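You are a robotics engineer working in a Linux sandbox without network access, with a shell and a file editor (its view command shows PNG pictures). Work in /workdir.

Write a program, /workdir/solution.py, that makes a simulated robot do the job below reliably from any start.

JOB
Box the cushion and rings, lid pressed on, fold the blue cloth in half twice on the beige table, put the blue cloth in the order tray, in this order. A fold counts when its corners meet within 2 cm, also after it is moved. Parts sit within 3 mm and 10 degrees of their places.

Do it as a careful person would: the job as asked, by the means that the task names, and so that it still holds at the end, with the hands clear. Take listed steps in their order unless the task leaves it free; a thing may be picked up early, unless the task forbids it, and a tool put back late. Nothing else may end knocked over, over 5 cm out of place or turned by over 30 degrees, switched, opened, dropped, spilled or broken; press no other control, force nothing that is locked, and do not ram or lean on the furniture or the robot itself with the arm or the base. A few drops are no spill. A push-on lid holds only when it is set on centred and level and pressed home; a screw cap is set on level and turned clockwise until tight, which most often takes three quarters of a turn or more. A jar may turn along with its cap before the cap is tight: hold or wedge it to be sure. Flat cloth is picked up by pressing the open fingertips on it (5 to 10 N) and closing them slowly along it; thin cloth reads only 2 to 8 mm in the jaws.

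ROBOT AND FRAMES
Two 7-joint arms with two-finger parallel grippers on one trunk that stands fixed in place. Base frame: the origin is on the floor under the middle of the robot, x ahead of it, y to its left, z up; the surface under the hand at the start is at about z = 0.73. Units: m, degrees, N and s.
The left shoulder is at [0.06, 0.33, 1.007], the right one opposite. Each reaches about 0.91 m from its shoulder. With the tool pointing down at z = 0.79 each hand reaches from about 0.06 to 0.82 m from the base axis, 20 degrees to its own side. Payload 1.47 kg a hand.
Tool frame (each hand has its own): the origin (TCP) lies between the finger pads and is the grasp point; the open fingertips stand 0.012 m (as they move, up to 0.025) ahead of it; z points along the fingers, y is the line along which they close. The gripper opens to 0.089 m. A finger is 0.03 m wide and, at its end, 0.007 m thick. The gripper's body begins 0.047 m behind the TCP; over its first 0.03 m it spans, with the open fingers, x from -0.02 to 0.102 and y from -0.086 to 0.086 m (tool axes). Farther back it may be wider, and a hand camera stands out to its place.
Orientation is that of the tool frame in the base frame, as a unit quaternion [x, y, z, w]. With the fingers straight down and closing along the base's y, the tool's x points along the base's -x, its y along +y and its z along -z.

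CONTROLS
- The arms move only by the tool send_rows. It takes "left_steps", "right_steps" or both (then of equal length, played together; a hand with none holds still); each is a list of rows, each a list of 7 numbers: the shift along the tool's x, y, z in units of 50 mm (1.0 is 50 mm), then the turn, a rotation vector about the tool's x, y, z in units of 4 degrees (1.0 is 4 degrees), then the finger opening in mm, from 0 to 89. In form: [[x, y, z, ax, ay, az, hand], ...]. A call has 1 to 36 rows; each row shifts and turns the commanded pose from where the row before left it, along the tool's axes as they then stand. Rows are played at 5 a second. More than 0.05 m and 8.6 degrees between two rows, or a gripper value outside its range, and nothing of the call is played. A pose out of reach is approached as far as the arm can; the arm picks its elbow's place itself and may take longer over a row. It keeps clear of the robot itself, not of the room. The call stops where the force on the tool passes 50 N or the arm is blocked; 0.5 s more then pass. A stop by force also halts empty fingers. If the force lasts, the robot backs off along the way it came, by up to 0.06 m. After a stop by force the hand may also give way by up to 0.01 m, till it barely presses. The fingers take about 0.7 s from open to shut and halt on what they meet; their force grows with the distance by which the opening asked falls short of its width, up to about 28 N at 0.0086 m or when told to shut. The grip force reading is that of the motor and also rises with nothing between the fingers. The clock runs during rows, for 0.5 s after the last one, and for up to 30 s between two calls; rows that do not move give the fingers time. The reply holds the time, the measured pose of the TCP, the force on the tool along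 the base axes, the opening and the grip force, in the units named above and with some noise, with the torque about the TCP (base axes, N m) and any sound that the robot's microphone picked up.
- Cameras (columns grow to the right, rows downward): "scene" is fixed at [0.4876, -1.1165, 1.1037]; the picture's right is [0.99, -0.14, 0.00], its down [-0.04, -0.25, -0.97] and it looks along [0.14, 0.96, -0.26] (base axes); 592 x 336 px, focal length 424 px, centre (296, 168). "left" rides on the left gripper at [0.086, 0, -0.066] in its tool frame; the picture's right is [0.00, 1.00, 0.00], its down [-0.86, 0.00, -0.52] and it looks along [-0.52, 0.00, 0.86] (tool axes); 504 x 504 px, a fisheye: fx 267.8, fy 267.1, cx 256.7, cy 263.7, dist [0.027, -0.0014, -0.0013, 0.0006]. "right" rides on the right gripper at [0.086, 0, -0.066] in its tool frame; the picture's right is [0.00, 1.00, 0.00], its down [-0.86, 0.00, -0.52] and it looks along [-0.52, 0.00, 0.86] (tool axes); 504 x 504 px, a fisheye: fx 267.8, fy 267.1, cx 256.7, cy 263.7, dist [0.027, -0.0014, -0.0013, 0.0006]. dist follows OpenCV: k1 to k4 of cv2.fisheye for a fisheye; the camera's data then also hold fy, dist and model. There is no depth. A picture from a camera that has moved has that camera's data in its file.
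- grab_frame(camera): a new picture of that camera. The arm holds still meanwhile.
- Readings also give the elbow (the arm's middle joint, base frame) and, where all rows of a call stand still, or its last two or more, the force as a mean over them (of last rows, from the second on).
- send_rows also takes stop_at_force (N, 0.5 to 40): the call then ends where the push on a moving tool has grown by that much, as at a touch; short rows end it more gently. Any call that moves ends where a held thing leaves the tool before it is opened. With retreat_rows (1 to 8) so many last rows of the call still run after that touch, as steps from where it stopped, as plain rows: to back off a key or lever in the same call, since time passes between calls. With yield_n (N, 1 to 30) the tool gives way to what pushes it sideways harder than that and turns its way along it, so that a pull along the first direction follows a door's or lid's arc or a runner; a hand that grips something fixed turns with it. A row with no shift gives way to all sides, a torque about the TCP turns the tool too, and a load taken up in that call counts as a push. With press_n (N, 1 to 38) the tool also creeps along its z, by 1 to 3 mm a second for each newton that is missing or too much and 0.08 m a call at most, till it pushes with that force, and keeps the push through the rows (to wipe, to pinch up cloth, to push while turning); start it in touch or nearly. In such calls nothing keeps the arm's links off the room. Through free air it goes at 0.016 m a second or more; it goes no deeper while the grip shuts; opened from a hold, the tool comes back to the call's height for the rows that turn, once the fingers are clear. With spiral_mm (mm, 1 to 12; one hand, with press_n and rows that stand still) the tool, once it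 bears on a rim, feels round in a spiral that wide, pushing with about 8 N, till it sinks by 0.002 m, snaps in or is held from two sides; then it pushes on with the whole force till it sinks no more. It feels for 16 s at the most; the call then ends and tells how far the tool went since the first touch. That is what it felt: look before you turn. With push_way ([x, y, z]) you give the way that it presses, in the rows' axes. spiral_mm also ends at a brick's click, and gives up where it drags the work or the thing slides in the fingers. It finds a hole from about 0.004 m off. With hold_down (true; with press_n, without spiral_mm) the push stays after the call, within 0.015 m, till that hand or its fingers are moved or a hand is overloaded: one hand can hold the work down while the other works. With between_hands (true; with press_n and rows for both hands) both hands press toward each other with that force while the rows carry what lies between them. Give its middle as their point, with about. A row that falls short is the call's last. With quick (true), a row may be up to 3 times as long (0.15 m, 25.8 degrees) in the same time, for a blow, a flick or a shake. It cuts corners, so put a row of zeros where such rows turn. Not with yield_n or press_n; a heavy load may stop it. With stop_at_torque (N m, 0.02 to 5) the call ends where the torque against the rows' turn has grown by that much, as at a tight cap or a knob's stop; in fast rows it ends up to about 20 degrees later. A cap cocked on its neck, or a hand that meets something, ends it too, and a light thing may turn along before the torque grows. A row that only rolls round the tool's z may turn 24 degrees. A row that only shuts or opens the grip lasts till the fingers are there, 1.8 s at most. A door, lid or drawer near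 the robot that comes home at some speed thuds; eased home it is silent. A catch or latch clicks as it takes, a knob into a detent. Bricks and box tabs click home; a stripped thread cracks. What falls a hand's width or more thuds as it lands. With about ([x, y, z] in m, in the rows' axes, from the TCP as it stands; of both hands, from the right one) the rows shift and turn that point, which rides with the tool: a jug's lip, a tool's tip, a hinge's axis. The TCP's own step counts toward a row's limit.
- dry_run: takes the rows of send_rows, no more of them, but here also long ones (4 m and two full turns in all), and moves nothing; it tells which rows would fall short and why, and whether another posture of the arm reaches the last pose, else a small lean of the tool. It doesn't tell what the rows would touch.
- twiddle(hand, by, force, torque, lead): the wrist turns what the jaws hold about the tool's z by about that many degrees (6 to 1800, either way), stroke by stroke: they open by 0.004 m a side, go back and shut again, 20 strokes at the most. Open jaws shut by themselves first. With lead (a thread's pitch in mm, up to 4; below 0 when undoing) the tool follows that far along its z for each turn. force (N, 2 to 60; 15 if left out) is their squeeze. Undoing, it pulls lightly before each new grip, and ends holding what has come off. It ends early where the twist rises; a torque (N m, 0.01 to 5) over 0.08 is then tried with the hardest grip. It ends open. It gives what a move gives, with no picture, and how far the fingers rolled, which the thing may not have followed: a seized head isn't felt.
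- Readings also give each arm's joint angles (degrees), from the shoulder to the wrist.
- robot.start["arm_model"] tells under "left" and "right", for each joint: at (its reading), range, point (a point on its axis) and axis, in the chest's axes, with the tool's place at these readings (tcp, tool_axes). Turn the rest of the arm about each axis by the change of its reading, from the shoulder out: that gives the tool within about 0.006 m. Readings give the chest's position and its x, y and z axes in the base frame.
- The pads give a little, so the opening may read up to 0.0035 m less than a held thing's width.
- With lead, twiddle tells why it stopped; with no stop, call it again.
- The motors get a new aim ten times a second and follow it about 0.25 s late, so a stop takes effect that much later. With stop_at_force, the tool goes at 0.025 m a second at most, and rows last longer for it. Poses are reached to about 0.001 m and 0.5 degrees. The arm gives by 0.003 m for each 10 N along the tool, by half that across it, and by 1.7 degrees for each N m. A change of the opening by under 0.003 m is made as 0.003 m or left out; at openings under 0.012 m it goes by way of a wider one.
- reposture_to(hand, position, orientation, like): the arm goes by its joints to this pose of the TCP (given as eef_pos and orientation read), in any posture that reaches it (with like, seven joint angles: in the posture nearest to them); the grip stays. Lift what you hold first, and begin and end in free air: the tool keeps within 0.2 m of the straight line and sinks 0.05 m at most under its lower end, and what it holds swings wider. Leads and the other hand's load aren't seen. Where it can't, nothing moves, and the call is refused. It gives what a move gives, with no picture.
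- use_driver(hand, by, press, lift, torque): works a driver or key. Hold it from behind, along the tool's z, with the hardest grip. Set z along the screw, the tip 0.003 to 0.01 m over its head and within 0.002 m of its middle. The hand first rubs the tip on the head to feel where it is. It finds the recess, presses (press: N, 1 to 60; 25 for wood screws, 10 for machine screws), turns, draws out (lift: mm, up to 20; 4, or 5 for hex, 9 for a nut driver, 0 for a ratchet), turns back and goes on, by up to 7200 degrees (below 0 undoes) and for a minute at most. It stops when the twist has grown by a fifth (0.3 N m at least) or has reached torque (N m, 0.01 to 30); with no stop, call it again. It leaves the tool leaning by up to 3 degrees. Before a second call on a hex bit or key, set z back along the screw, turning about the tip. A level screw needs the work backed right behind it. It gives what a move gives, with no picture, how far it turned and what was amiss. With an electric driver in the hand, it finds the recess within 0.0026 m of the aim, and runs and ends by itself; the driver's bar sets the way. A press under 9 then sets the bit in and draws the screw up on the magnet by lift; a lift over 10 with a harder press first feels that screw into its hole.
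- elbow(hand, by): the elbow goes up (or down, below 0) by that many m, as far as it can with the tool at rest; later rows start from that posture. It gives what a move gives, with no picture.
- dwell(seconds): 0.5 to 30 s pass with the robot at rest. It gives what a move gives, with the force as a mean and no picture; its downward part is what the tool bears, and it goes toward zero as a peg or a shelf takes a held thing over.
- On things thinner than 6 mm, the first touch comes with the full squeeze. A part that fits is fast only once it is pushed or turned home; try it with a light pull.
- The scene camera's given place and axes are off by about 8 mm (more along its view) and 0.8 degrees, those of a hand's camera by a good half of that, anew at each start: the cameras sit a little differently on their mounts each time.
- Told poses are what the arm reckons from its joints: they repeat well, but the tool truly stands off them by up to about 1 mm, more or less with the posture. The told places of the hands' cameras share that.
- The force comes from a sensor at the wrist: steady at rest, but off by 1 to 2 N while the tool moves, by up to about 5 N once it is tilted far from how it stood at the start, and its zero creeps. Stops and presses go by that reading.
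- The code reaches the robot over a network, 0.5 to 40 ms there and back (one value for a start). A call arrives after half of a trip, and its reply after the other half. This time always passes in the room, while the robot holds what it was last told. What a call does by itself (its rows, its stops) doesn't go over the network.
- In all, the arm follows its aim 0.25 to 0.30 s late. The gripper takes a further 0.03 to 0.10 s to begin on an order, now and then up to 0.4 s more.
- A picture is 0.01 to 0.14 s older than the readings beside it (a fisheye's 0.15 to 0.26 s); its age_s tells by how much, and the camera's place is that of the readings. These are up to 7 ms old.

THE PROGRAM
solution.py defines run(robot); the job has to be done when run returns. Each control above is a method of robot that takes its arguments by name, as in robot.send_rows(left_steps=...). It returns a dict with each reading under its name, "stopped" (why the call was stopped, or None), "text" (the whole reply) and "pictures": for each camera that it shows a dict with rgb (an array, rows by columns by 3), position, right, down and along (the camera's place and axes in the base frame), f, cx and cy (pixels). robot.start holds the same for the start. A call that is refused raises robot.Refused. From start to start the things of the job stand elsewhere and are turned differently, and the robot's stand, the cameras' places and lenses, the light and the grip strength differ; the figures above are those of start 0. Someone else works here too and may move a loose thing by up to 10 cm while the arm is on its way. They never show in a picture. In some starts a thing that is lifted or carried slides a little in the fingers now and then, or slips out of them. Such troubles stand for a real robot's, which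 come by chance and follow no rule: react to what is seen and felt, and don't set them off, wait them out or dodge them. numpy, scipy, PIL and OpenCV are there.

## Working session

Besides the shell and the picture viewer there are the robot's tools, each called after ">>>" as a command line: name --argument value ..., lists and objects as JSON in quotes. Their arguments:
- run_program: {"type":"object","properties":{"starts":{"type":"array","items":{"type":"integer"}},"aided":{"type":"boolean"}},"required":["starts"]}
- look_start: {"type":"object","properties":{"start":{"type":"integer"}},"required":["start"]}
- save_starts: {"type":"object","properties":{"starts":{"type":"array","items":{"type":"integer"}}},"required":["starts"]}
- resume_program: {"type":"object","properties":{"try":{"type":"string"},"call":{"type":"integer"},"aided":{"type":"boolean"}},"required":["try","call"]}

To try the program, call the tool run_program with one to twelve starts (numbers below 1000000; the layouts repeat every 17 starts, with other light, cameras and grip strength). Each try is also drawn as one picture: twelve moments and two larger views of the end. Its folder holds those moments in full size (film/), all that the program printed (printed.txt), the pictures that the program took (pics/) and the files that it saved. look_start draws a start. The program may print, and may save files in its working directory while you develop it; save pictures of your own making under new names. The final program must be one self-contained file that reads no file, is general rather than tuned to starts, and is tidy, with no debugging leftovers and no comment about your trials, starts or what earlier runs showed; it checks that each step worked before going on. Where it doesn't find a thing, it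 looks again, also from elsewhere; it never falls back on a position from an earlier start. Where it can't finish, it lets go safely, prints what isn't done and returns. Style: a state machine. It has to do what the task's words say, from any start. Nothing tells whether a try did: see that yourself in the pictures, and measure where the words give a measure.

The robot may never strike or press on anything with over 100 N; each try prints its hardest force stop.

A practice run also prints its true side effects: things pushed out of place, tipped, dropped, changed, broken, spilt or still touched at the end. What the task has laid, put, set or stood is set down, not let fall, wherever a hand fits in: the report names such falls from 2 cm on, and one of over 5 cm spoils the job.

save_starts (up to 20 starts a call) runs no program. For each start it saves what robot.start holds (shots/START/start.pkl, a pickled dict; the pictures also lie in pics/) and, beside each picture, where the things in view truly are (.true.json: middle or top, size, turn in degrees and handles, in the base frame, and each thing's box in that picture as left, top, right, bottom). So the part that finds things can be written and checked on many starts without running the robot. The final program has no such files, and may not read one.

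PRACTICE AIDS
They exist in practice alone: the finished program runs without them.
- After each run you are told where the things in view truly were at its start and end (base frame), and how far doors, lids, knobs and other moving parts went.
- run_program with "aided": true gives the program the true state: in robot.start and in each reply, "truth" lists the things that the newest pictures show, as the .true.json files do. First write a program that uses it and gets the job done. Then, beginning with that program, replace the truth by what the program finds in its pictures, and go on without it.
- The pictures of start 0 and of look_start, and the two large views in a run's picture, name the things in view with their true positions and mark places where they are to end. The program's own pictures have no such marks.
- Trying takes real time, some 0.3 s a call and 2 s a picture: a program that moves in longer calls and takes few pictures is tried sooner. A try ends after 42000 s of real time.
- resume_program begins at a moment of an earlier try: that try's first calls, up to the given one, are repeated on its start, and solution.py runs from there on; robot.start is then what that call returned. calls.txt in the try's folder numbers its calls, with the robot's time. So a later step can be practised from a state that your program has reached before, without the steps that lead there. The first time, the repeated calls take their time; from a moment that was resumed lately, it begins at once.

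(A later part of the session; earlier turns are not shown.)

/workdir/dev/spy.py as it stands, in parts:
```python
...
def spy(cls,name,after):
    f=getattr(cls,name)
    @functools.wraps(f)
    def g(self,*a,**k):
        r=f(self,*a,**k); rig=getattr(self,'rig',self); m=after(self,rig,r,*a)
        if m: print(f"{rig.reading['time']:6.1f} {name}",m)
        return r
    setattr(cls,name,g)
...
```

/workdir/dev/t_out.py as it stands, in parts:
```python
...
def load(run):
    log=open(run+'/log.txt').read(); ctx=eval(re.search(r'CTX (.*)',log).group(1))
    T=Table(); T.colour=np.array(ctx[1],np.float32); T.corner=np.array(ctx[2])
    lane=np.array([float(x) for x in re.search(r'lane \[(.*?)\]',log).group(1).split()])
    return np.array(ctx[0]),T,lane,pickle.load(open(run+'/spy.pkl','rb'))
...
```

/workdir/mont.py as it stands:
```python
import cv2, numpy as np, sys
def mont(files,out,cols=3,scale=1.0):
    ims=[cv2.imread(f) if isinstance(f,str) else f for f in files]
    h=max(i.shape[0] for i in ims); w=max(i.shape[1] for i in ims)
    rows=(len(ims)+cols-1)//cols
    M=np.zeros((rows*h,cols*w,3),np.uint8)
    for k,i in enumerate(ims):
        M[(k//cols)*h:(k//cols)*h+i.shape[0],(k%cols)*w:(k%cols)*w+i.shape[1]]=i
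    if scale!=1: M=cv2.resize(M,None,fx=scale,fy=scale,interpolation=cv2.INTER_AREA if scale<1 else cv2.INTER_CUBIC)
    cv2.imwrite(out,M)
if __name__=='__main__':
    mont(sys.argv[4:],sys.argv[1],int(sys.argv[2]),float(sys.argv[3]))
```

```bash
cd /workdir && cat dev/boxing.py
```

```text
# --------------------------------------------------------------------------
# Boxing the cushion and the rings
# --------------------------------------------------------------------------

class Fit:
    """How a part is gripped and how it goes into or onto the box.

    grip: how far the fingertips reach down its sides; seat: its middle over
    the box's middle; depth: how far it goes in; corner: the corner of its
    mating outline; tilt: the pitch and roll at which that corner is entered
    first, by sink; over: it goes over its mate, not into it; force: the push.
    """

    def __init__(self, grip, seat=0.0, depth=0.0, corner=(0, 0), tilt=(0, 0), sink=0.0, over=False, force=0.0):
        self.grip, self.seat, self.depth, self.corner = grip, seat, depth, corner
        self.tilt, self.sink, self.over, self.force = tilt, sink, over, force


FITS = {
    BOX: Fit(0.010),
    CUSHION: Fit(0.009, 0.008, 0.012, (0.0415, 0.0185), (4, 9), 0.003, False, 12),
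    RING: Fit(0.009, 0.020, 0.011, (0.0, 0.004), (0, 24), 0.0018, False, 8),
    LID: Fit(0.016, 0.0235, 0.012, (0.042, 0.019), (5.5, 12), 0.005, True, 25),
}


def facing(body, way):
    """The same body, end for end if need be, with its x axis that way."""
    return body if body.R[:, 0] @ way >= 0 else Body(body.shape, body.p, body.R @ turn_z(180), body.support)


class Boxing:
    """The right hand's work on the box, the cushion, the rings and the lid."""

    HAND = "right"
    LOOKOUTS = [Pose((0.42, -0.33, 1.03), 180), Pose((0.50, -0.12, 1.03), 180), Pose((0.30, -0.12, 0.98), 180),
                Pose((0.58, -0.30, 0.98), 180), Pose((0.30, -0.38, 0.98), 180), Pose((0.50, 0.06, 1.00), 180)]

    def __init__(self, cell):
        self.cell, self.rig = cell, cell.rig
        self.known = {shape: [] for shape in FITS}
        self.box = None
        self.has_cushion = False
        self.calibrated = False
        self.station = None
        self.origin = None
        self.blocked = []

    # ---- finding ----

    def in_box(self, body):
        return self.has_cushion and Patch(self.box.p, 0.083, 0.016, self.box.yaw).distance(body.p) < 0.003

    def note(self, view):
        """Takes what a view from high up shows as the places where to look for the things."""
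        grid = Grid(view.p, 0.36, 0.0015)
        self.cell.table.extend(view)
        for shape in FITS:
            found = [body for body in spot(shape, view, grid) if shape is not RING or not self.in_box(body)]
            self.known[shape] = found + [old for old in self.known[shape]
                                         if all(np.linalg.norm(old.p - new.p) > 0.03 for new in found)]

    def above(self, body, z=TABLE_Z + 0.11):
        """The pose from which the camera looks down on a body."""
        middle = mid_yaw(self.HAND, body.p)
        yaw = middle if body.shape is RING else nearest_angle(body.yaw, middle, 180)
        out = body.p[:2] + 0.075 * direction(yaw) - SHOULDER[self.HAND]
        return Pose(at(SHOULDER[self.HAND] + unit(out) * np.clip(np.linalg.norm(out), 0.175, 0.69), z), yaw)

    def measure(self, shape, view, near):
        """The exact pose of the thing of this shape that the view shows nearest to a place."""
        found = [body for body in spot(shape, view, Grid(near, 0.13, 0.001))
                 if shape is not RING or not self.in_box(body)]
        if not found:
            return None
        guess = min(found, key=lambda body: np.linalg.norm(body.p[:2] - near[:2]))
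        doubt = spread(4, 4, 5, 3, 0.1, 20) if shape is RING else spread(8, 8, 5, 8, 8, 10)
        best = fit(guess, [view], doubt)
        for slide in (0.012, -0.012, 0.024, -0.024):
            if best.support < 0.8 and shape is not RING:
                best = max(best, fit(guess.moved(np.array([slide, 0, 0, 0, 0, 0])), [view], doubt),
                           key=lambda body: body.support)
        if best.support < 0.8 and shape is RING:
            flat = Body(RING, guess.p - 0.007 * UP, rotation([np.pi / 2, 0, 0]))
            best = max(best, fit(flat, [view], spread(5, 5, 5, 3, 0.1, 3)), key=lambda body: body.support)
        return best

    def locate(self, shape):
        """Finds a thing from close above; where it is not in its place, looks for it from high up."""
        lookouts = iter(self.LOOKOUTS)
        for _ in range(14):
            if not self.known[shape]:
                lookout = next(lookouts, None)
                if lookout is None:
                    break
                self.note(self.cell.look_from(lookout))
                continue
            guess = self.known[shape].pop(0)
            view = self.cell.look_from(self.above(guess))
            body = self.measure(shape, view, guess.p)
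            if body and body.support > 0.3 and np.linalg.norm(body.p[:2] - guess.p[:2]) > 0.035:
                self.known[shape].insert(0, body)
            elif body and body.support > 0.5:
                return body, view
        raise Trouble(f"the {shape.name} was not found")

    def find_box(self, view=None):
        """The box's pose: from the view if it is still in its place, else by looking for it."""
        shape, rise = (CUSHION, FITS[CUSHION].seat) if self.has_cushion else (BOX, 0.0)
        body = Body(shape, self.box.p + rise * UP, self.box.R)
        if view:
            body = fit(body, [view], spread(5, 5, 1, 1, 1, 4))
        if body.support < 0.7:
            self.known[shape] = [body]
            body, view = self.locate(shape)
        self.box = Body(BOX, body.place((0, 0, -rise)), body.R)
        return view

    def free_place(self, view):
        """A bare, level place near the board with room for the fingers, away from the cloth's side."""
        grid = Grid(view.p, 0.36, 0.003)
        xy = grid.points(TABLE_Z)[..., :2]
        free = bare_table(view, grid) & (self.cell.board.distance(xy) > 0.005)
        for body in self.known[CUSHION] + self.known[RING] + self.known[LID]:
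            free &= Patch(body.p, *body.shape.size[:2], body.yaw).distance(xy) > 0.008
        room = ndimage.minimum_filter(ndimage.distance_transform_edt(free) * grid.cell, (int(0.05 / grid.cell), 1))
        reach = np.linalg.norm(xy - SHOULDER[self.HAND], axis=2)
        worth = np.minimum(room, 0.065) - 0.3 * np.maximum(0, reach - 0.56) \
            - 0.3 * np.maximum(0, 0.35 - reach) - 0.25 * np.maximum(0, xy[..., 1] - self.cell.board.middle[1] + 0.05)
        inside = self.cell.table.depth(xy)
        worth -= 0.6 * np.maximum(0, 0.13 - inside)
        worth[(room < 0.04) | (reach > 0.65) | (inside < 0.09)] = -1
        best = np.unravel_index(np.argmax(worth), worth.shape)
        return worth[best], xy[best]

    # ---- handling ----

    def room(self, points, but=None):
        """How far points are from the nearest of the things known, leaving one body out."""
        others = [other for other in sum(self.known.values(), [self.box] if self.box else [])
                  if but is None or np.linalg.norm(other.p[:2] - but.p[:2]) > 0.015
                  and (other.shape is not but.shape or but.shape is RING)]
        return min((Patch(other.p, *other.shape.size[:2], other.yaw).distance(points).min() for other in others),
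                   default=1.0)

    def grip_point(self, body, opening):
        """The place along a thing, from its middle, where the fingers best pass the things beside it."""
        fingers = np.array([(x, side * (opening / 2000 + 0.004), 0) for x in (-0.015, 0, 0.015) for side in (-1, 1)])
        body = facing(body, at(direction(mid_yaw(self.HAND, body.p)), 0))
        slides = np.array([0, -0.5, 0.5, -1, 1]) * (0.012 if body.shape is RING else 0.032)
        return max(slides, key=lambda slide: min(self.room(body.place(fingers + (slide, 0, 0)), body), 0.01)
                   - 0.1 * abs(slide) - 0.02 * self.blocked.count(slide))

    def grasp_pose(self, body, slide):
        """The pose that takes a thing squarely by its sides, pitched as far as the arm's reach needs."""
        shape, middle = body.shape, mid_yaw(self.HAND, body.p)
        upright = turn_z(body.yaw) if shape is RING else body.R
        upright = facing(Body(shape, body.p, upright), at(direction(middle), 0)).R
        for pitch in np.radians([0, -6, 6, -12, 12, -18, 18, -24, -30]):
            height = shape.size[2] / 2 - FITS[shape].grip + (shape is not RING) * 0.012 * np.sin(abs(pitch))
            tips = body.p + upright @ (slide, 0, height)
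            R = upright @ Pose.FLIP @ rotation([0, -pitch, 0])
            pose = Pose.of(tips - tip_reach(shape.size[1]) * R[:, 2], R, middle)
            if in_reach(self.HAND, pose):
                return pose
        raise Trouble(f"the {shape.name} is out of reach")

    def pick(self, body, first_view):
        """Takes a thing by its sides after a last look at it; gives its pose in the tool's frame."""
        rig, shape = self.rig, body.shape
        opening = 1000 * shape.size[1] + (18 if self.calibrated else 22)
        slide = self.grip_point(body, opening)
        grasp = self.grasp_pose(body, slide)
        self.cell.travel(self.HAND, grasp.shifted(-0.03 * grasp.R[:, 2]), jaw=opening)
        view = self.cell.look()
        turns = (3, 0.1, 4) if shape is RING else (4, 4, 3)
        if self.calibrated:
            body = fit(body, [first_view, view], spread(3, 3, 6, *turns))
        body = fit(body, [view], spread(3, 3, 0.3 if self.calibrated else 4, *turns))
        if body.support < 0.5:
            raise Trouble(f"the {shape.name} is no longer in its place")
        grasp = self.grasp_pose(body, slide)
        inward = grasp.R[:, 2]
        if rig.move(self.HAND, grasp.shifted(-0.018 * inward), step=0.01, rest=1, stop_at_force=8):
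            rig.move(self.HAND, grasp.shifted((0 if self.calibrated else 0.018) * inward), step=0.004, stop_at_force=4)
        if (grasp.p - rig.pose(self.HAND).p) @ inward > FITS[shape].grip - 0.004:
            self.blocked.append(slide)
            raise Trouble(f"the fingers met something beside the {shape.name}")
        if not self.calibrated:
            rig.move(self.HAND, rig.pose(self.HAND).shifted(-0.005 * inward), step=0.005)
        self.blocked = []
        self.origin = rig.pose(self.HAND)
        rig.set_jaws([self.HAND], max(13.0, 1000 * shape.size[1] + 4))
        rig.shut(self.HAND, max(0.0, 1000 * shape.size[1] - 9))
        self.check_hold(shape, 0.001)
        tool = rig.pose(self.HAND)
        p, up = tool.R.T @ (body.p - tool.p), tool.R.T @ (UP if shape is RING else body.R[:, 2])
        return Body(shape, (p[0], 0, p[2]), rotation([0, np.arctan2(-up[0], -up[2]), 0]) @ np.diag([1.0, -1.0, -1.0]))

    def check_hold(self, shape, askew=0.003):
        if not -0.003 < self.rig.width(self.HAND) - shape.size[1] < askew:
            raise Trouble(f"the {shape.name} is not square between the fingers")

    def see_held(self, held, view):
        """Measures how a thing sits in the fingers now; gives its pose in the base frame."""
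        self.check_hold(held.shape)
        tool = self.rig.pose(self.HAND)
        guess = Body(held.shape, tool.p + tool.R @ held.p, tool.R @ held.R)
        aside = 0.5 if self.calibrated else 4
        doubt = spread(4, aside, 1.5, 0.3, 0.1, 0.3) if held.shape is RING else spread(5, aside, 4, 0.5, 6, 0.5)
        body = fit(guess, [view], doubt)
        for slide in ((0, 0, -0.005), (0.007, 0, -0.002), (-0.007, 0, -0.002)):
            if body.support < 0.7:
                body = max(body, fit(guess.moved(np.r_[slide, 0, 0, 0]), [view], doubt), key=lambda b: b.support)
        if body.support < 0.45:
            raise Trouble(f"the {held.shape.name} is not seen in the fingers")
        return body

    def carrier(self, body):
        """A function that gives the tool's pose for any pose of the body now held."""
        tool = self.rig.pose(self.HAND)

        def holding(goal):
            turn = goal.R @ body.R.T
            return Pose.of(goal.p + turn @ (tool.p - body.p), turn @ tool.R, tool.yaw)

        return holding

    def let_go(self, shape):
        self.rig.set_jaws([self.HAND], 1000 * shape.size[1] + 12, 2)
        self.origin = None
        self.cell.rise(self.HAND)

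    def set_down(self, held, xy):
        """Stands the held thing on the table, level and lengthwise ahead."""
        shape = held.shape
        body = self.see_held(held, self.cell.look_from(Pose(at(xy, TABLE_Z + 0.08), 180)))
        holding = self.carrier(body)
        goal = facing(Body(shape, at(xy, TABLE_Z + shape.size[2] / 2), np.eye(3)), body.R[:, 0])
        self.rig.move(self.HAND, holding(goal).shifted(0.016 * UP), step=0.015)
        self.rig.move(self.HAND, holding(goal).shifted(-0.016 * UP), step=0.003, stop_at_force=4)
        self.check_hold(shape)
        if not self.rig.stopped:
            raise Trouble(f"the {shape.name} did not meet the table")
        self.rig.press([self.HAND], 6, 3)
        self.let_go(shape)
        return goal

    def stand_up(self, ring):
        """Takes a ring that lies flat across its width, and stands it near the table's right edge."""
        rig, cell = self.rig, self.cell

        def holding(centre, yaw, pitch):
            pose = Pose(centre, yaw, np.radians(pitch) * at(direction(yaw + 90), 0))
            return pose.shifted(pose.R @ (0.007, 0, 0.002 - tip_reach(0.022)))

        def fingers(yaw):
            return [ring.p[:2] + x * direction(yaw) + y * direction(yaw + 90)
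                    for x in (-0.022, -0.007, 0.008) for y in (-0.021, 0.021)]

        yaw = max(mid_yaw(self.HAND, ring.p) + np.array([0, 30, -30, 60, -60, 90, -90]),
                  key=lambda yaw: min(self.room(fingers(yaw), ring), 0.012) - 0.02 * self.blocked.count(round(yaw, -1)))
        cell.travel(self.HAND, holding(ring.p + 0.035 * UP, yaw, -6), jaw=34)
        ring = fit(ring, [cell.look()], spread(4, 4, 2, 3, 0.1, 3))
        grasp = holding(ring.p, yaw, -6)
        rig.move(self.HAND, grasp.shifted(0.012 * UP), grasp.shifted(-0.01 * UP), step=0.003, stop_at_force=3)
        rig.move(self.HAND, rig.pose(self.HAND).shifted(0.0015 * UP))
        self.origin = rig.pose(self.HAND)
        rig.shut(self.HAND, 13)
        if abs(rig.width(self.HAND) - RING.size[0]) > 0.003:
            self.blocked.append(round(yaw, -1))
            raise Trouble("the flat ring is not between the fingers")
        spots = [at((x, cell.table.corner[1] + 0.055), TABLE_Z + RING.size[2] / 2) for x in np.arange(0.42, 0.64, 0.03)]
        spot = max(spots, key=lambda spot: min(self.room([spot], ring), cell.board.distance(spot) + 0.05, 0.11))
        cell.travel(self.HAND, holding(spot + 0.15 * UP, 270, 0))
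        upright = holding(spot, 270, 80)
        if not rig.move(self.HAND, upright.shifted(0.15 * UP), upright.shifted(0.03 * UP), step=0.03):
            raise Trouble("the ring cannot be stood up")
        rig.move(self.HAND, upright.shifted(-0.008 * UP), step=0.003, stop_at_force=3)
        rig.move(self.HAND, rig.pose(self.HAND).shifted(0.0005 * UP))
        rig.set_jaws([self.HAND], 40, 4)
        self.origin, self.blocked = None, []
        back = rig.pose(self.HAND).shifted(-0.04 * upright.R[:, 2])
        rig.move(self.HAND, back, back.shifted(0.15 * UP), holding(spot + 0.2 * UP, 225, 0), step=0.03)
        self.known[RING].insert(0, Body(RING, spot, np.eye(3)))

    def sink(self, seated):
        """Lowers the held part towards its seat till it touches; gives how far short it is."""
        self.rig.move(self.HAND, self.rig.pose(self.HAND).at_height(seated.p[2] - 0.005), step=0.002, stop_at_force=3)
        return self.rig.pose(self.HAND).p[2] - seated.p[2]

    def enter_by_corner(self, holding, on_rim):
        """Dips one corner past the rim, pushes the light box flush with it side by side and levels the part."""
        how = FITS[on_rim.shape]
        side = np.sign(on_rim.R[0, 0]) * (-1 if how.over else 1)
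        corner = np.array([side * how.corner[0], side * how.corner[1], -on_rim.shape.size[2] / 2])
        way = np.sign([*how.corner, 0]) * np.sign(on_rim.R[0, 0]) / 1000

        def stage(along, across, sink, pitch, roll):
            R = on_rim.R @ rotation(np.radians([0, side * pitch * how.tilt[0], 0])) \
                @ rotation(np.radians([-side * roll * how.tilt[1], 0, 0]))
            place = on_rim.place(corner + way * (along, across, 0) - sink * UP)
            return holding(Body(on_rim.shape, place - R @ corner, R))

        self.rig.move(self.HAND, stage(0, 0, -0.005, 0, 0), stage(-2.5, -2.5, -0.005, 0.5, 0.5),
                      stage(-2.5, -2.5, -0.003, 1, 1), step=0.005, turn=5, rest=1)
        pushes = [(-2.5, -2.5, 1, 1), (2, -2.5, 1, 1), (2, 2, 1, 1), (2, 2, 1, 1), (3.5, 2, 1, 1), (4.5, 2, 0, 1),
                  (4.5, 2, 0, 1), (4.5, 3.5, 0, 1)] if how.tilt[0] else [(0, -2.5, 1, 1), (0, 3.5, 1, 1)]
        pushes += [(pushes[-1][0], 3.5 + 1.5 * share, 0, 1 - share) for share in (0.25, 0.5, 0.75, 1)]
        self.rig.move(self.HAND, *(stage(x, y, how.sink, pitch, roll) for x, y, pitch, roll in pushes),
                      step=0.002, turn=3, stop_at_force=8, rest=1)

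    def insert(self, held, pick_place=lambda view: 0.0):
        """Takes the held part to its seat in the box and presses it home."""
        rig, shape, how = self.rig, held.shape, FITS[held.shape]
        rig.sounds = ""
        for _ in range(4):
            view = self.find_box(self.cell.look_from(self.above(self.box)))
            body = self.see_held(held, view)
            holding = self.carrier(body)
            self.box = facing(self.box, body.R[:, 0])
            seat = Body(shape, self.box.place((pick_place(view), 0, how.seat)), turn_z(self.box.yaw))
            seated = holding(seat)
            self.cell.travel(self.HAND, seated.shifted((how.depth + 0.016) * UP))
            rig.move(self.HAND, seated.shifted((how.depth + 0.005) * UP), step=0.01, rest=1)
            short = self.sink(seated)
            self.check_hold(shape)
            if how.depth - 0.0035 < short < how.depth + 0.004:
                rim = short if abs(short - how.depth) < 0.0025 else how.depth
                self.enter_by_corner(holding, Body(shape, seat.p + rim * UP, seat.R))
                short = self.sink(seated)
                self.check_hold(shape)
            if -0.003 < short < how.depth - 0.0035 and np.linalg.norm(rig.pose(self.HAND).lean - seated.lean) < 0.06:
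                rig.press([self.HAND], how.force if short < 0.003 else 8, 7)
                if rig.pose(self.HAND).p[2] < seated.p[2] + 0.0025:
                    return self.let_go(shape)
            rig.move(self.HAND, rig.pose(self.HAND).shifted(0.025 * UP), step=0.005)
        raise Trouble(f"the {shape.name} does not go in")

    def free_hand(self):
        """Puts what the hand holds back where it came from, and lifts the open hand clear."""
        rig = self.rig
        if self.origin and 1000 * rig.width(self.HAND) > rig.jaw[self.HAND] + 3:
            now = rig.pose(self.HAND)
            if np.linalg.norm(now.p - self.origin.p) > 0.01:
                rig.move(self.HAND, now.at_height(Cell.TRAVEL_Z), self.origin.at_height(Cell.TRAVEL_Z),
                         self.origin.shifted(0.025 * UP), step=0.03)
                rig.move(self.HAND, self.origin.shifted(-0.02 * UP), step=0.003, stop_at_force=3)
            rig.set_jaws([self.HAND], min(89, 1000 * rig.width(self.HAND) + 12), 2)
        self.origin = None
        self.cell.rise(self.HAND)
        now = rig.pose(self.HAND)
        rig.move(self.HAND, Pose(at(now.p, TABLE_Z + 0.24), mid_yaw(self.HAND, now.p)), jaw=89, rest=2)
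        rig.unwind(self.HAND)
        self.note(self.cell.look())

    def empty_pockets(self, view):
        """The places along the box of the pockets that show no copper."""
        patch = np.stack(np.meshgrid(np.linspace(-0.006, 0.006, 9), np.linspace(-0.002, 0.002, 3), 0.029), -1)[:, :, 0]
        return [x for x in (-POCKET_PITCH, 0.0, POCKET_PITCH)
                if np.median(view.sample(view.green, view.project(self.box.place(patch + (x, 0, 0))))) > -0.2]

    # ---- states ----

    def survey(self):
        self.rig.follow({hand: [pose] for hand, pose in Cell.PARK.items()}, jaw=89, rest=2)
        views = []
        for lookout in self.LOOKOUTS:
            views.append(self.cell.look_from(lookout))
            self.note(views[-1])
            self.cell.board = self.cell.board or spot_board(views[-1], Grid(views[-1].p, 0.36, 0.0015))
            if len(views) > 1 and self.cell.board and all(self.known.values()):
                worth, self.station = max((self.free_place(view) for view in views), key=lambda place: place[0])
                if worth > -0.03:
                    return "set box"
        raise Trouble("not all things were found, or no free place for the box")

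    def set_box(self):
        self.box = self.set_down(self.pick(*self.locate(BOX)), self.station)
        return "calibrate"

    def calibrate(self):
        poses = [Pose(at(self.box.p[:2] + back * direction(yaw), TABLE_Z + z), yaw)
                 for yaw, back, z in ((180, 0.02, 0.09), (100, 0.08, 0.10), (180, 0.06, 0.25), (260, 0.08, 0.10))]
        mount = calibrate(self.box, [self.cell.look_from(pose) for pose in poses])
        if mount is None:
            raise Trouble("the views of the box disagree")
        self.cell.mounts["right"], self.calibrated = mount, True
        return "cushion"

    def put_cushion(self):
        self.has_cushion = False
        self.insert(self.pick(*self.locate(CUSHION)))
        self.has_cushion = True
        self.find_box(self.cell.look_from(self.above(self.box)))
        if self.box.tilt > 5 or abs(self.box.p[2] - TABLE_Z - BOX.size[2] / 2) > 0.003:
            self.known[CUSHION] = [Body(CUSHION, self.box.p, self.box.R)]
            self.box = Body(BOX, at(self.box.p, TABLE_Z + BOX.size[2] / 2), turn_z(self.box.yaw))
            raise Trouble("the cushion is not seated")
        return "ring"

    def put_ring(self):
        if not self.empty_pockets(self.find_box(self.cell.look_from(self.above(self.box)))):
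            return "lid"
        ring, view = self.locate(RING)
        if ring.tilt > 45:
            self.stand_up(ring)
        else:
            self.insert(self.pick(ring, view), lambda view: self.empty_pockets(view)[0])
        return "ring"

    def put_lid(self):
        self.insert(self.pick(*self.locate(LID)))
        return "press"

    def press_lid(self):
        """Presses on the lid with the fingertips, unless it has been heard to snap home."""
        rig = self.rig
        for along in (0.0, 0.02, -0.02):
            if "snap" in rig.sounds:
                break
            self.known[LID] = [Body(LID, self.box.p + FITS[LID].seat * UP, self.box.R)]
            lid, _ = self.locate(LID)
            if lid.tilt > 5 or abs(lid.p[2] - self.box.p[2] - FITS[LID].seat) > 0.005:
                self.known[LID] = [lid]
                return "lid"
            self.box = Body(BOX, at(lid.p, self.box.p[2]), turn_z(lid.yaw))
            touch = Pose(lid.place((along, 0, 0.04)), nearest_angle(lid.yaw, mid_yaw(self.HAND, lid.p), 180))
            self.cell.travel(self.HAND, touch.shifted(0.012 * UP), jaw=20)
            rig.move(self.HAND, touch.shifted(-0.008 * UP), step=0.002, stop_at_force=3)
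            for force in (14, 26, 33, 38):
                if "snap" not in rig.sounds:
                    rig.press([self.HAND], force, 8)
            self.cell.rise(self.HAND)
        if "snap" not in rig.sounds:
            raise Trouble("the lid did not snap home")
        return "lane"
```

```bash
cd /workdir && cat dev/parts.py | sed -n '1,215p'; grep -v begin runs/069_start43/log.txt | cut -c1-170 | sed -n '62,72p'; awk '$2>183 && $2<200' runs/069_start43/calls.txt | tr '\n' ';'; ls runs/069_start43/pics | tr '\n' ' ' | cut -c1-100
```

```text
# --------------------------------------------------------------------------
# The rigid things: their shapes, and fitting their edges in pictures
# --------------------------------------------------------------------------

POCKET_PITCH = 0.0263


def rectangle(length, width, z, x=0.0):
    return np.array([[x + s * length / 2, t * width / 2, z] for s, t in ((1, 1), (-1, 1), (-1, -1), (1, -1))])


def block_corners(size, bevel):
    """The corners of a block with bevelled edges."""
    return np.concatenate([rectangle(size[0] - 2 * a, size[1] - 2 * b, side * (size[2] / 2 - c))
                           for a, b, c in bevel * (1 - np.eye(3)) for side in (-1, 1)])


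def ring_corners(size):
    angles = np.radians(np.arange(0, 360, 15))
    return np.array([[np.cos(a), side, np.sin(a)] for a in angles for side in (-1, 1)]) * size / 2


def teal_tone(view):
    red, green, blue = np.moveaxis(view.colour, 2, 0)
    return green - red - np.maximum(0, blue - 1.25 * green)


def copper_tone(view):
    red, green, blue = np.moveaxis(view.colour, 2, 0)
    return red - green - 0.6 * np.maximum(0, green - blue)


def bright_tone(view):
    return 0.3 * view.colour.mean(2)


class Shape:
    """A kind of thing. Its tone is higher on the inner side of each of its edges.

    The edges are those of its silhouette (from corners), or fixed loops that
    run anticlockwise round the higher tone.
    """

    def __init__(self, name, size, tone, corners=None, loops=None):
        self.name, self.size, self.tone = name, np.array(size), tone
        self.corners, self.loops = corners, loops


BOX = Shape("box", (0.090, 0.044, 0.016), teal_tone, block_corners((0.090, 0.044, 0.016), 0.001))
LID = Shape("lid", (0.090, 0.044, 0.031), teal_tone, block_corners((0.090, 0.044, 0.031), 0.001))
RING = Shape("ring", (0.022, 0.008, 0.022), copper_tone, ring_corners(np.array((0.022, 0.008, 0.022))))
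CUSHION = Shape("cushion", (0.083, 0.037, 0.024), bright_tone, loops=[
    rectangle(0.083, 0.037, 0.012),
    *(rectangle(0.023, 0.009, 0.012, k * POCKET_PITCH)[::-1] for k in (-1, 0, 1))])


class Body:
    """A thing at a pose: x runs along its length and z up."""

    def __init__(self, shape, p, R, support=0.0):
        self.shape, self.p, self.R, self.support = shape, np.array(p, float), R, support

    @property
    def yaw(self):
        return heading(self.R[:, 0])

    @property
    def tilt(self):
        return float(np.degrees(np.arccos(np.clip(self.R[2, 2], -1, 1))))

    @property
    def top(self):
        return self.p[2] + self.shape.size[2] / 2

    def place(self, points):
        return self.p + np.asarray(points) @ self.R.T

    def moved(self, by):
        """This body after a shift and a turn, both in its own axes."""
        return Body(self.shape, self.place(by[:3]), self.R @ rotation(by[3:6]))


class Edges:
    """Points on a body's edges, and where a view shows these edges to be."""

    def __init__(self, view, body, reach):
        self.view, self.z = view, body.p[2]
        shape = body.shape
        pixel = np.linalg.norm(view.p - body.p) / view.focal[0]
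        loops = shape.loops or [shape.corners[cv2.convexHull(
            np.float32(1000 * flatten(view.p, body.place(shape.corners), self.z)), returnPoints=False)[:, 0]]]
        points, normals = [], []
        for loop in loops:
            flat = flatten(view.p, body.place(loop), self.z)
            for a, b, side in zip(loop, np.roll(loop, -1, 0), np.roll(flat, -1, 0) - flat):
                count = int(np.linalg.norm(side) / (4 * pixel) + 0.6)
                points += [a + (b - a) * (k + 0.5) / count for k in range(count)]
                normals += [unit([side[1], -side[0]])] * count
        self.points, self.normals = np.array(points).reshape(-1, 3), np.array(normals).reshape(-1, 2)
        self.pixel = pixel
        self.search(body, reach)

    def search(self, body, reach):
        """Finds the steepest fall of the tone across each edge point, within reach of it."""
        view, stride = self.view, self.pixel / 2
        offsets = np.arange(-int(reach / stride) - 4, int(reach / stride) + 5) * stride
        start = flatten(view.p, body.place(self.points), self.z)
        tone, profile = body.shape.tone(view), 0
        for aside in (-1.3, 0, 1.3):
            flat = (start + aside * self.pixel * self.normals[:, ::-1] * [1, -1])[:, None] \
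                + offsets[:, None] * self.normals[:, None]
            profile += view.sample(tone, view.project(np.dstack([flat, np.full(flat.shape[:2], self.z)]))) / 3
        fall = -ndimage.gaussian_filter1d(profile, 2.0, axis=1, order=1, mode="nearest")
        best = 1 + np.argmax((fall * np.exp(-0.5 * (offsets / reach) ** 2))[:, 1:-1], axis=1)
        before, peak, after = (fall[np.arange(len(best)), best + k] for k in (-1, 0, 1))
        finer = np.clip(0.5 * (after - before) / np.maximum(2 * peak - before - after, 1e-9), -1, 1)
        self.seen = start + (offsets[best] + finer * stride)[:, None] * self.normals
        self.rays = np.column_stack([self.seen - view.p[:2], np.full(len(start), self.z - view.p[2])]) @ view.R
        self.weight = np.clip((peak - 0.002) / 0.008, 0, 1)

    def misfit(self, body):
        """How far the body's edge points lie off the edges seen, in pixels."""
        eye = self.view.p
        seen = flatten(eye, eye + self.rays @ self.view.R.T, self.z)
        return ((flatten(eye, body.place(self.points), self.z) - seen) * self.normals).sum(1) / self.pixel

    def costs(self, body, soft):
        misfit = self.misfit(body)
        return self.weight * np.sign(misfit) * soft * np.sqrt(np.log1p((misfit / soft) ** 2))


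def spread(x, y, z, roll, pitch, yaw):
    """How far a pose may be off, from mm and degrees."""
    return np.array([x / 1000, y / 1000, z / 1000, *np.radians([roll, pitch, yaw])])


def fit(guess, views, doubt, reaches=(0.006, 0.004, 0.0025, 0.0015, 0.001)):
    """The pose near the guess at which the body's edges meet those in the views.

    Its support is the share of its edge points that found a clear edge there.
    """
    change = np.zeros(6)
    for reach in reaches:
        edges = [Edges(view, guess.moved(change * doubt), reach) for view in views]

        def costs(trial):
            body = guess.moved(trial * doubt)
            return np.concatenate([trial] + [e.costs(body, max(0.7, reach / e.pixel / 3)) for e in edges])

        change = least_squares(costs, change, max_nfev=8).x
    body = guess.moved(change * doubt)
    body.support = min(np.mean((np.abs(e.misfit(body)) < 1.3) & (e.weight > 0.25)) for e in edges)
    return body


def calibrate(body, views):
    """The camera's mounting error, from views of one level body; None if they disagree."""
    body_doubt, mount_doubt = spread(20, 20, 0.2, 0.2, 0.2, 10), spread(4, 4, 4, 0.5, 0.5, 0.5)
    alone = [fit(body, [view], spread(6, 6, 4, 1, 1, 3), (0.009, 0.006, 0.004, 0.002, 0.001)) for view in views]
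    edges = [Edges(view, found, 0.001) for view, found in zip(views, alone)]

    def costs(trial, soft):
        for view in views:
            view.remount(trial[6:] * mount_doubt)
        return np.concatenate([trial] + [e.costs(body.moved(trial[:6] * body_doubt), soft) for e in edges])

    change = np.zeros(12)
    for soft in (10.0, 1.0):
        change = least_squares(costs, change, args=(soft,)).x
    agree = np.median(np.abs(costs(change, 1.0))) < 0.8 and min(found.support for found in alone) > 0.6
    return change[6:] * mount_doubt if agree else None


# --------------------------------------------------------------------------
# Spotting the things in a picture
# --------------------------------------------------------------------------

def long_side(points):
    """The middle, length, width and heading of the least rectangle round some points."""
    corners = cv2.boxPoints(cv2.minAreaRect(np.float32(1000 * points))) / 1000.0
    short, long = sorted((corners[1] - corners[0], corners[2] - corners[1]), key=np.linalg.norm)
    return corners.mean(0), np.linalg.norm(long), np.linalg.norm(short), heading(long)


def spot_teal(view, grid):
    """The open box and the lid, which is told by the pale writing on it."""
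    z = TABLE_Z + 0.025
    green, blue = grid.warp(view, view.green, z), grid.warp(view, view.blue, z)
    mask = ndimage.binary_opening((green > 0.17) & (blue < 0.6 * green), iterations=3)
    found = []
    for blob in blobs(ndimage.binary_fill_holes(mask)):
        if not 0.0018 < blob.sum() * grid.cell ** 2 < 0.012 or np.median(green[blob]) < 0.22:
            continue
        core = green[ndimage.binary_erosion(blob, iterations=int(0.011 / grid.cell))]
        if core.size == 0:
            continue
        shape = LID if np.percentile(core, 3) < 0.65 * np.median(core) else BOX
        middle, _, _, yaw = long_side(grid.to_xy(np.argwhere(blob)[:, ::-1]))
        found.append(Body(shape, at(middle, TABLE_Z + 0.005 + shape.size[2] / 2), turn_z(yaw)))
    return found


def spot_cushion(view, grid):
    """The place that looks most like three dark pockets in a cream face."""
    z = TABLE_Z + 0.028
    level = cv2.GaussianBlur(grid.warp(view, view.level, z), (0, 0), 0.0017 / grid.cell)
    tint = cv2.GaussianBlur(grid.warp(view, np.abs(view.green), z), (0, 0), 0.0017 / grid.cell)
    face = np.where((tint < 0.1) & (level > -0.9), level, np.float32(-9))
    face[~ndimage.binary_erosion(on_table(view, grid, z) & grid.shown(view, z), iterations=2)] = -9
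    margin = int(0.012 / grid.cell)
    face[:margin] = face[-margin:] = face[:, :margin] = face[:, -margin:] = -9
    best = (0.2, None)
    for yaw in range(0, 180, 6):
 189.6 send {'heard': 'snap'} 
 194.2 measure cushion [ 0.4987 -0.2937  0.7413] yaw 85.1 tilt 27.3 sup 0.41 err [ -8.3  81.3 -55.7] 81.1 truetilt 1
 197.6 measure None
  trouble: the cushion was not found
lid
 227.3 measure lid [ 0.4139 -0.4217  0.7687] yaw -41.2 tilt 9.5 sup 1.00 err [-0.1  0.3 -0.3] 0.8 truetilt 10
 233.8 shut w 0.0441 F 23.1
 237.4 measure cushion [ 0.5004 -0.2895  0.7431] yaw 81.7 tilt 29.0 sup 0.39 err [ -3.6  86.5 -58.9] 78.7 truetilt 1
 240.6 measure None
 260.1 measure None
  trouble: the cushion was not found
130 186.2 s send_rows;131 187.6 s send_rows;132 189.6 s send_rows;133 191.3 s send_rows;134 192.9 s send_rows;135 192.9 s grab_frame;136 194.2 s send_rows;137 194.2 s grab_frame;138 197.6 s send_rows;139 197.7 s grab_frame;000_left.json 000_left.png 000_right.json 000_right.png 000_scene.json 000_scene.png 004_right.json 
```

```bash
cd /workdir && python3 - <<'E'
import pickle,cv2,numpy as np
from mont import mont
F=[]
L=pickle.load(open('runs/069_start43/spy.pkl','rb'))
for t,h,p,T,r in L:
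    if 170<t<196: im=p['rgb'][...,::-1].copy(); cv2.putText(im,f'43 {t}',(5,25),0,0.8,(0,255,255),2); F.append(im); print(t,r['right_grip_width'],r['right_grasp_force'],r['right_eef_pos'],[(x['name'],x['centre']) for x in T if 'box' in x['name']])
L=pickle.load(open('runs/069_start45/spy.pkl','rb'))
for t,h,p,T,r in L:
    if 27<t<46: im=p['rgb'][...,::-1].copy(); cv2.putText(im,f'45 {t}',(5,25),0,0.8,(0,255,255),2); F.append(im)
F.append(cv2.imread('runs/069_start40/film/05_336s.png'))
mont(F,'v/a.png',4,0.75)
E
```

```text
173.9 0.0437 26.7 [0.5007, -0.3744, 0.84] [('ring box', [0.576, -0.371, 0.738]), ('ring box lid', [0.502, -0.374, 0.817])]
192.9 0.0441 27.4 [0.5001, -0.3746, 0.8403] [('ring box', [0.502, -0.375, 0.789]), ('ring box lid', [0.502, -0.374, 0.813])]
194.2 0.0441 28.0 [0.5056, -0.3743, 0.8394] [('ring box', [0.507, -0.374, 0.789]), ('ring box lid', [0.507, -0.374, 0.812])]
```

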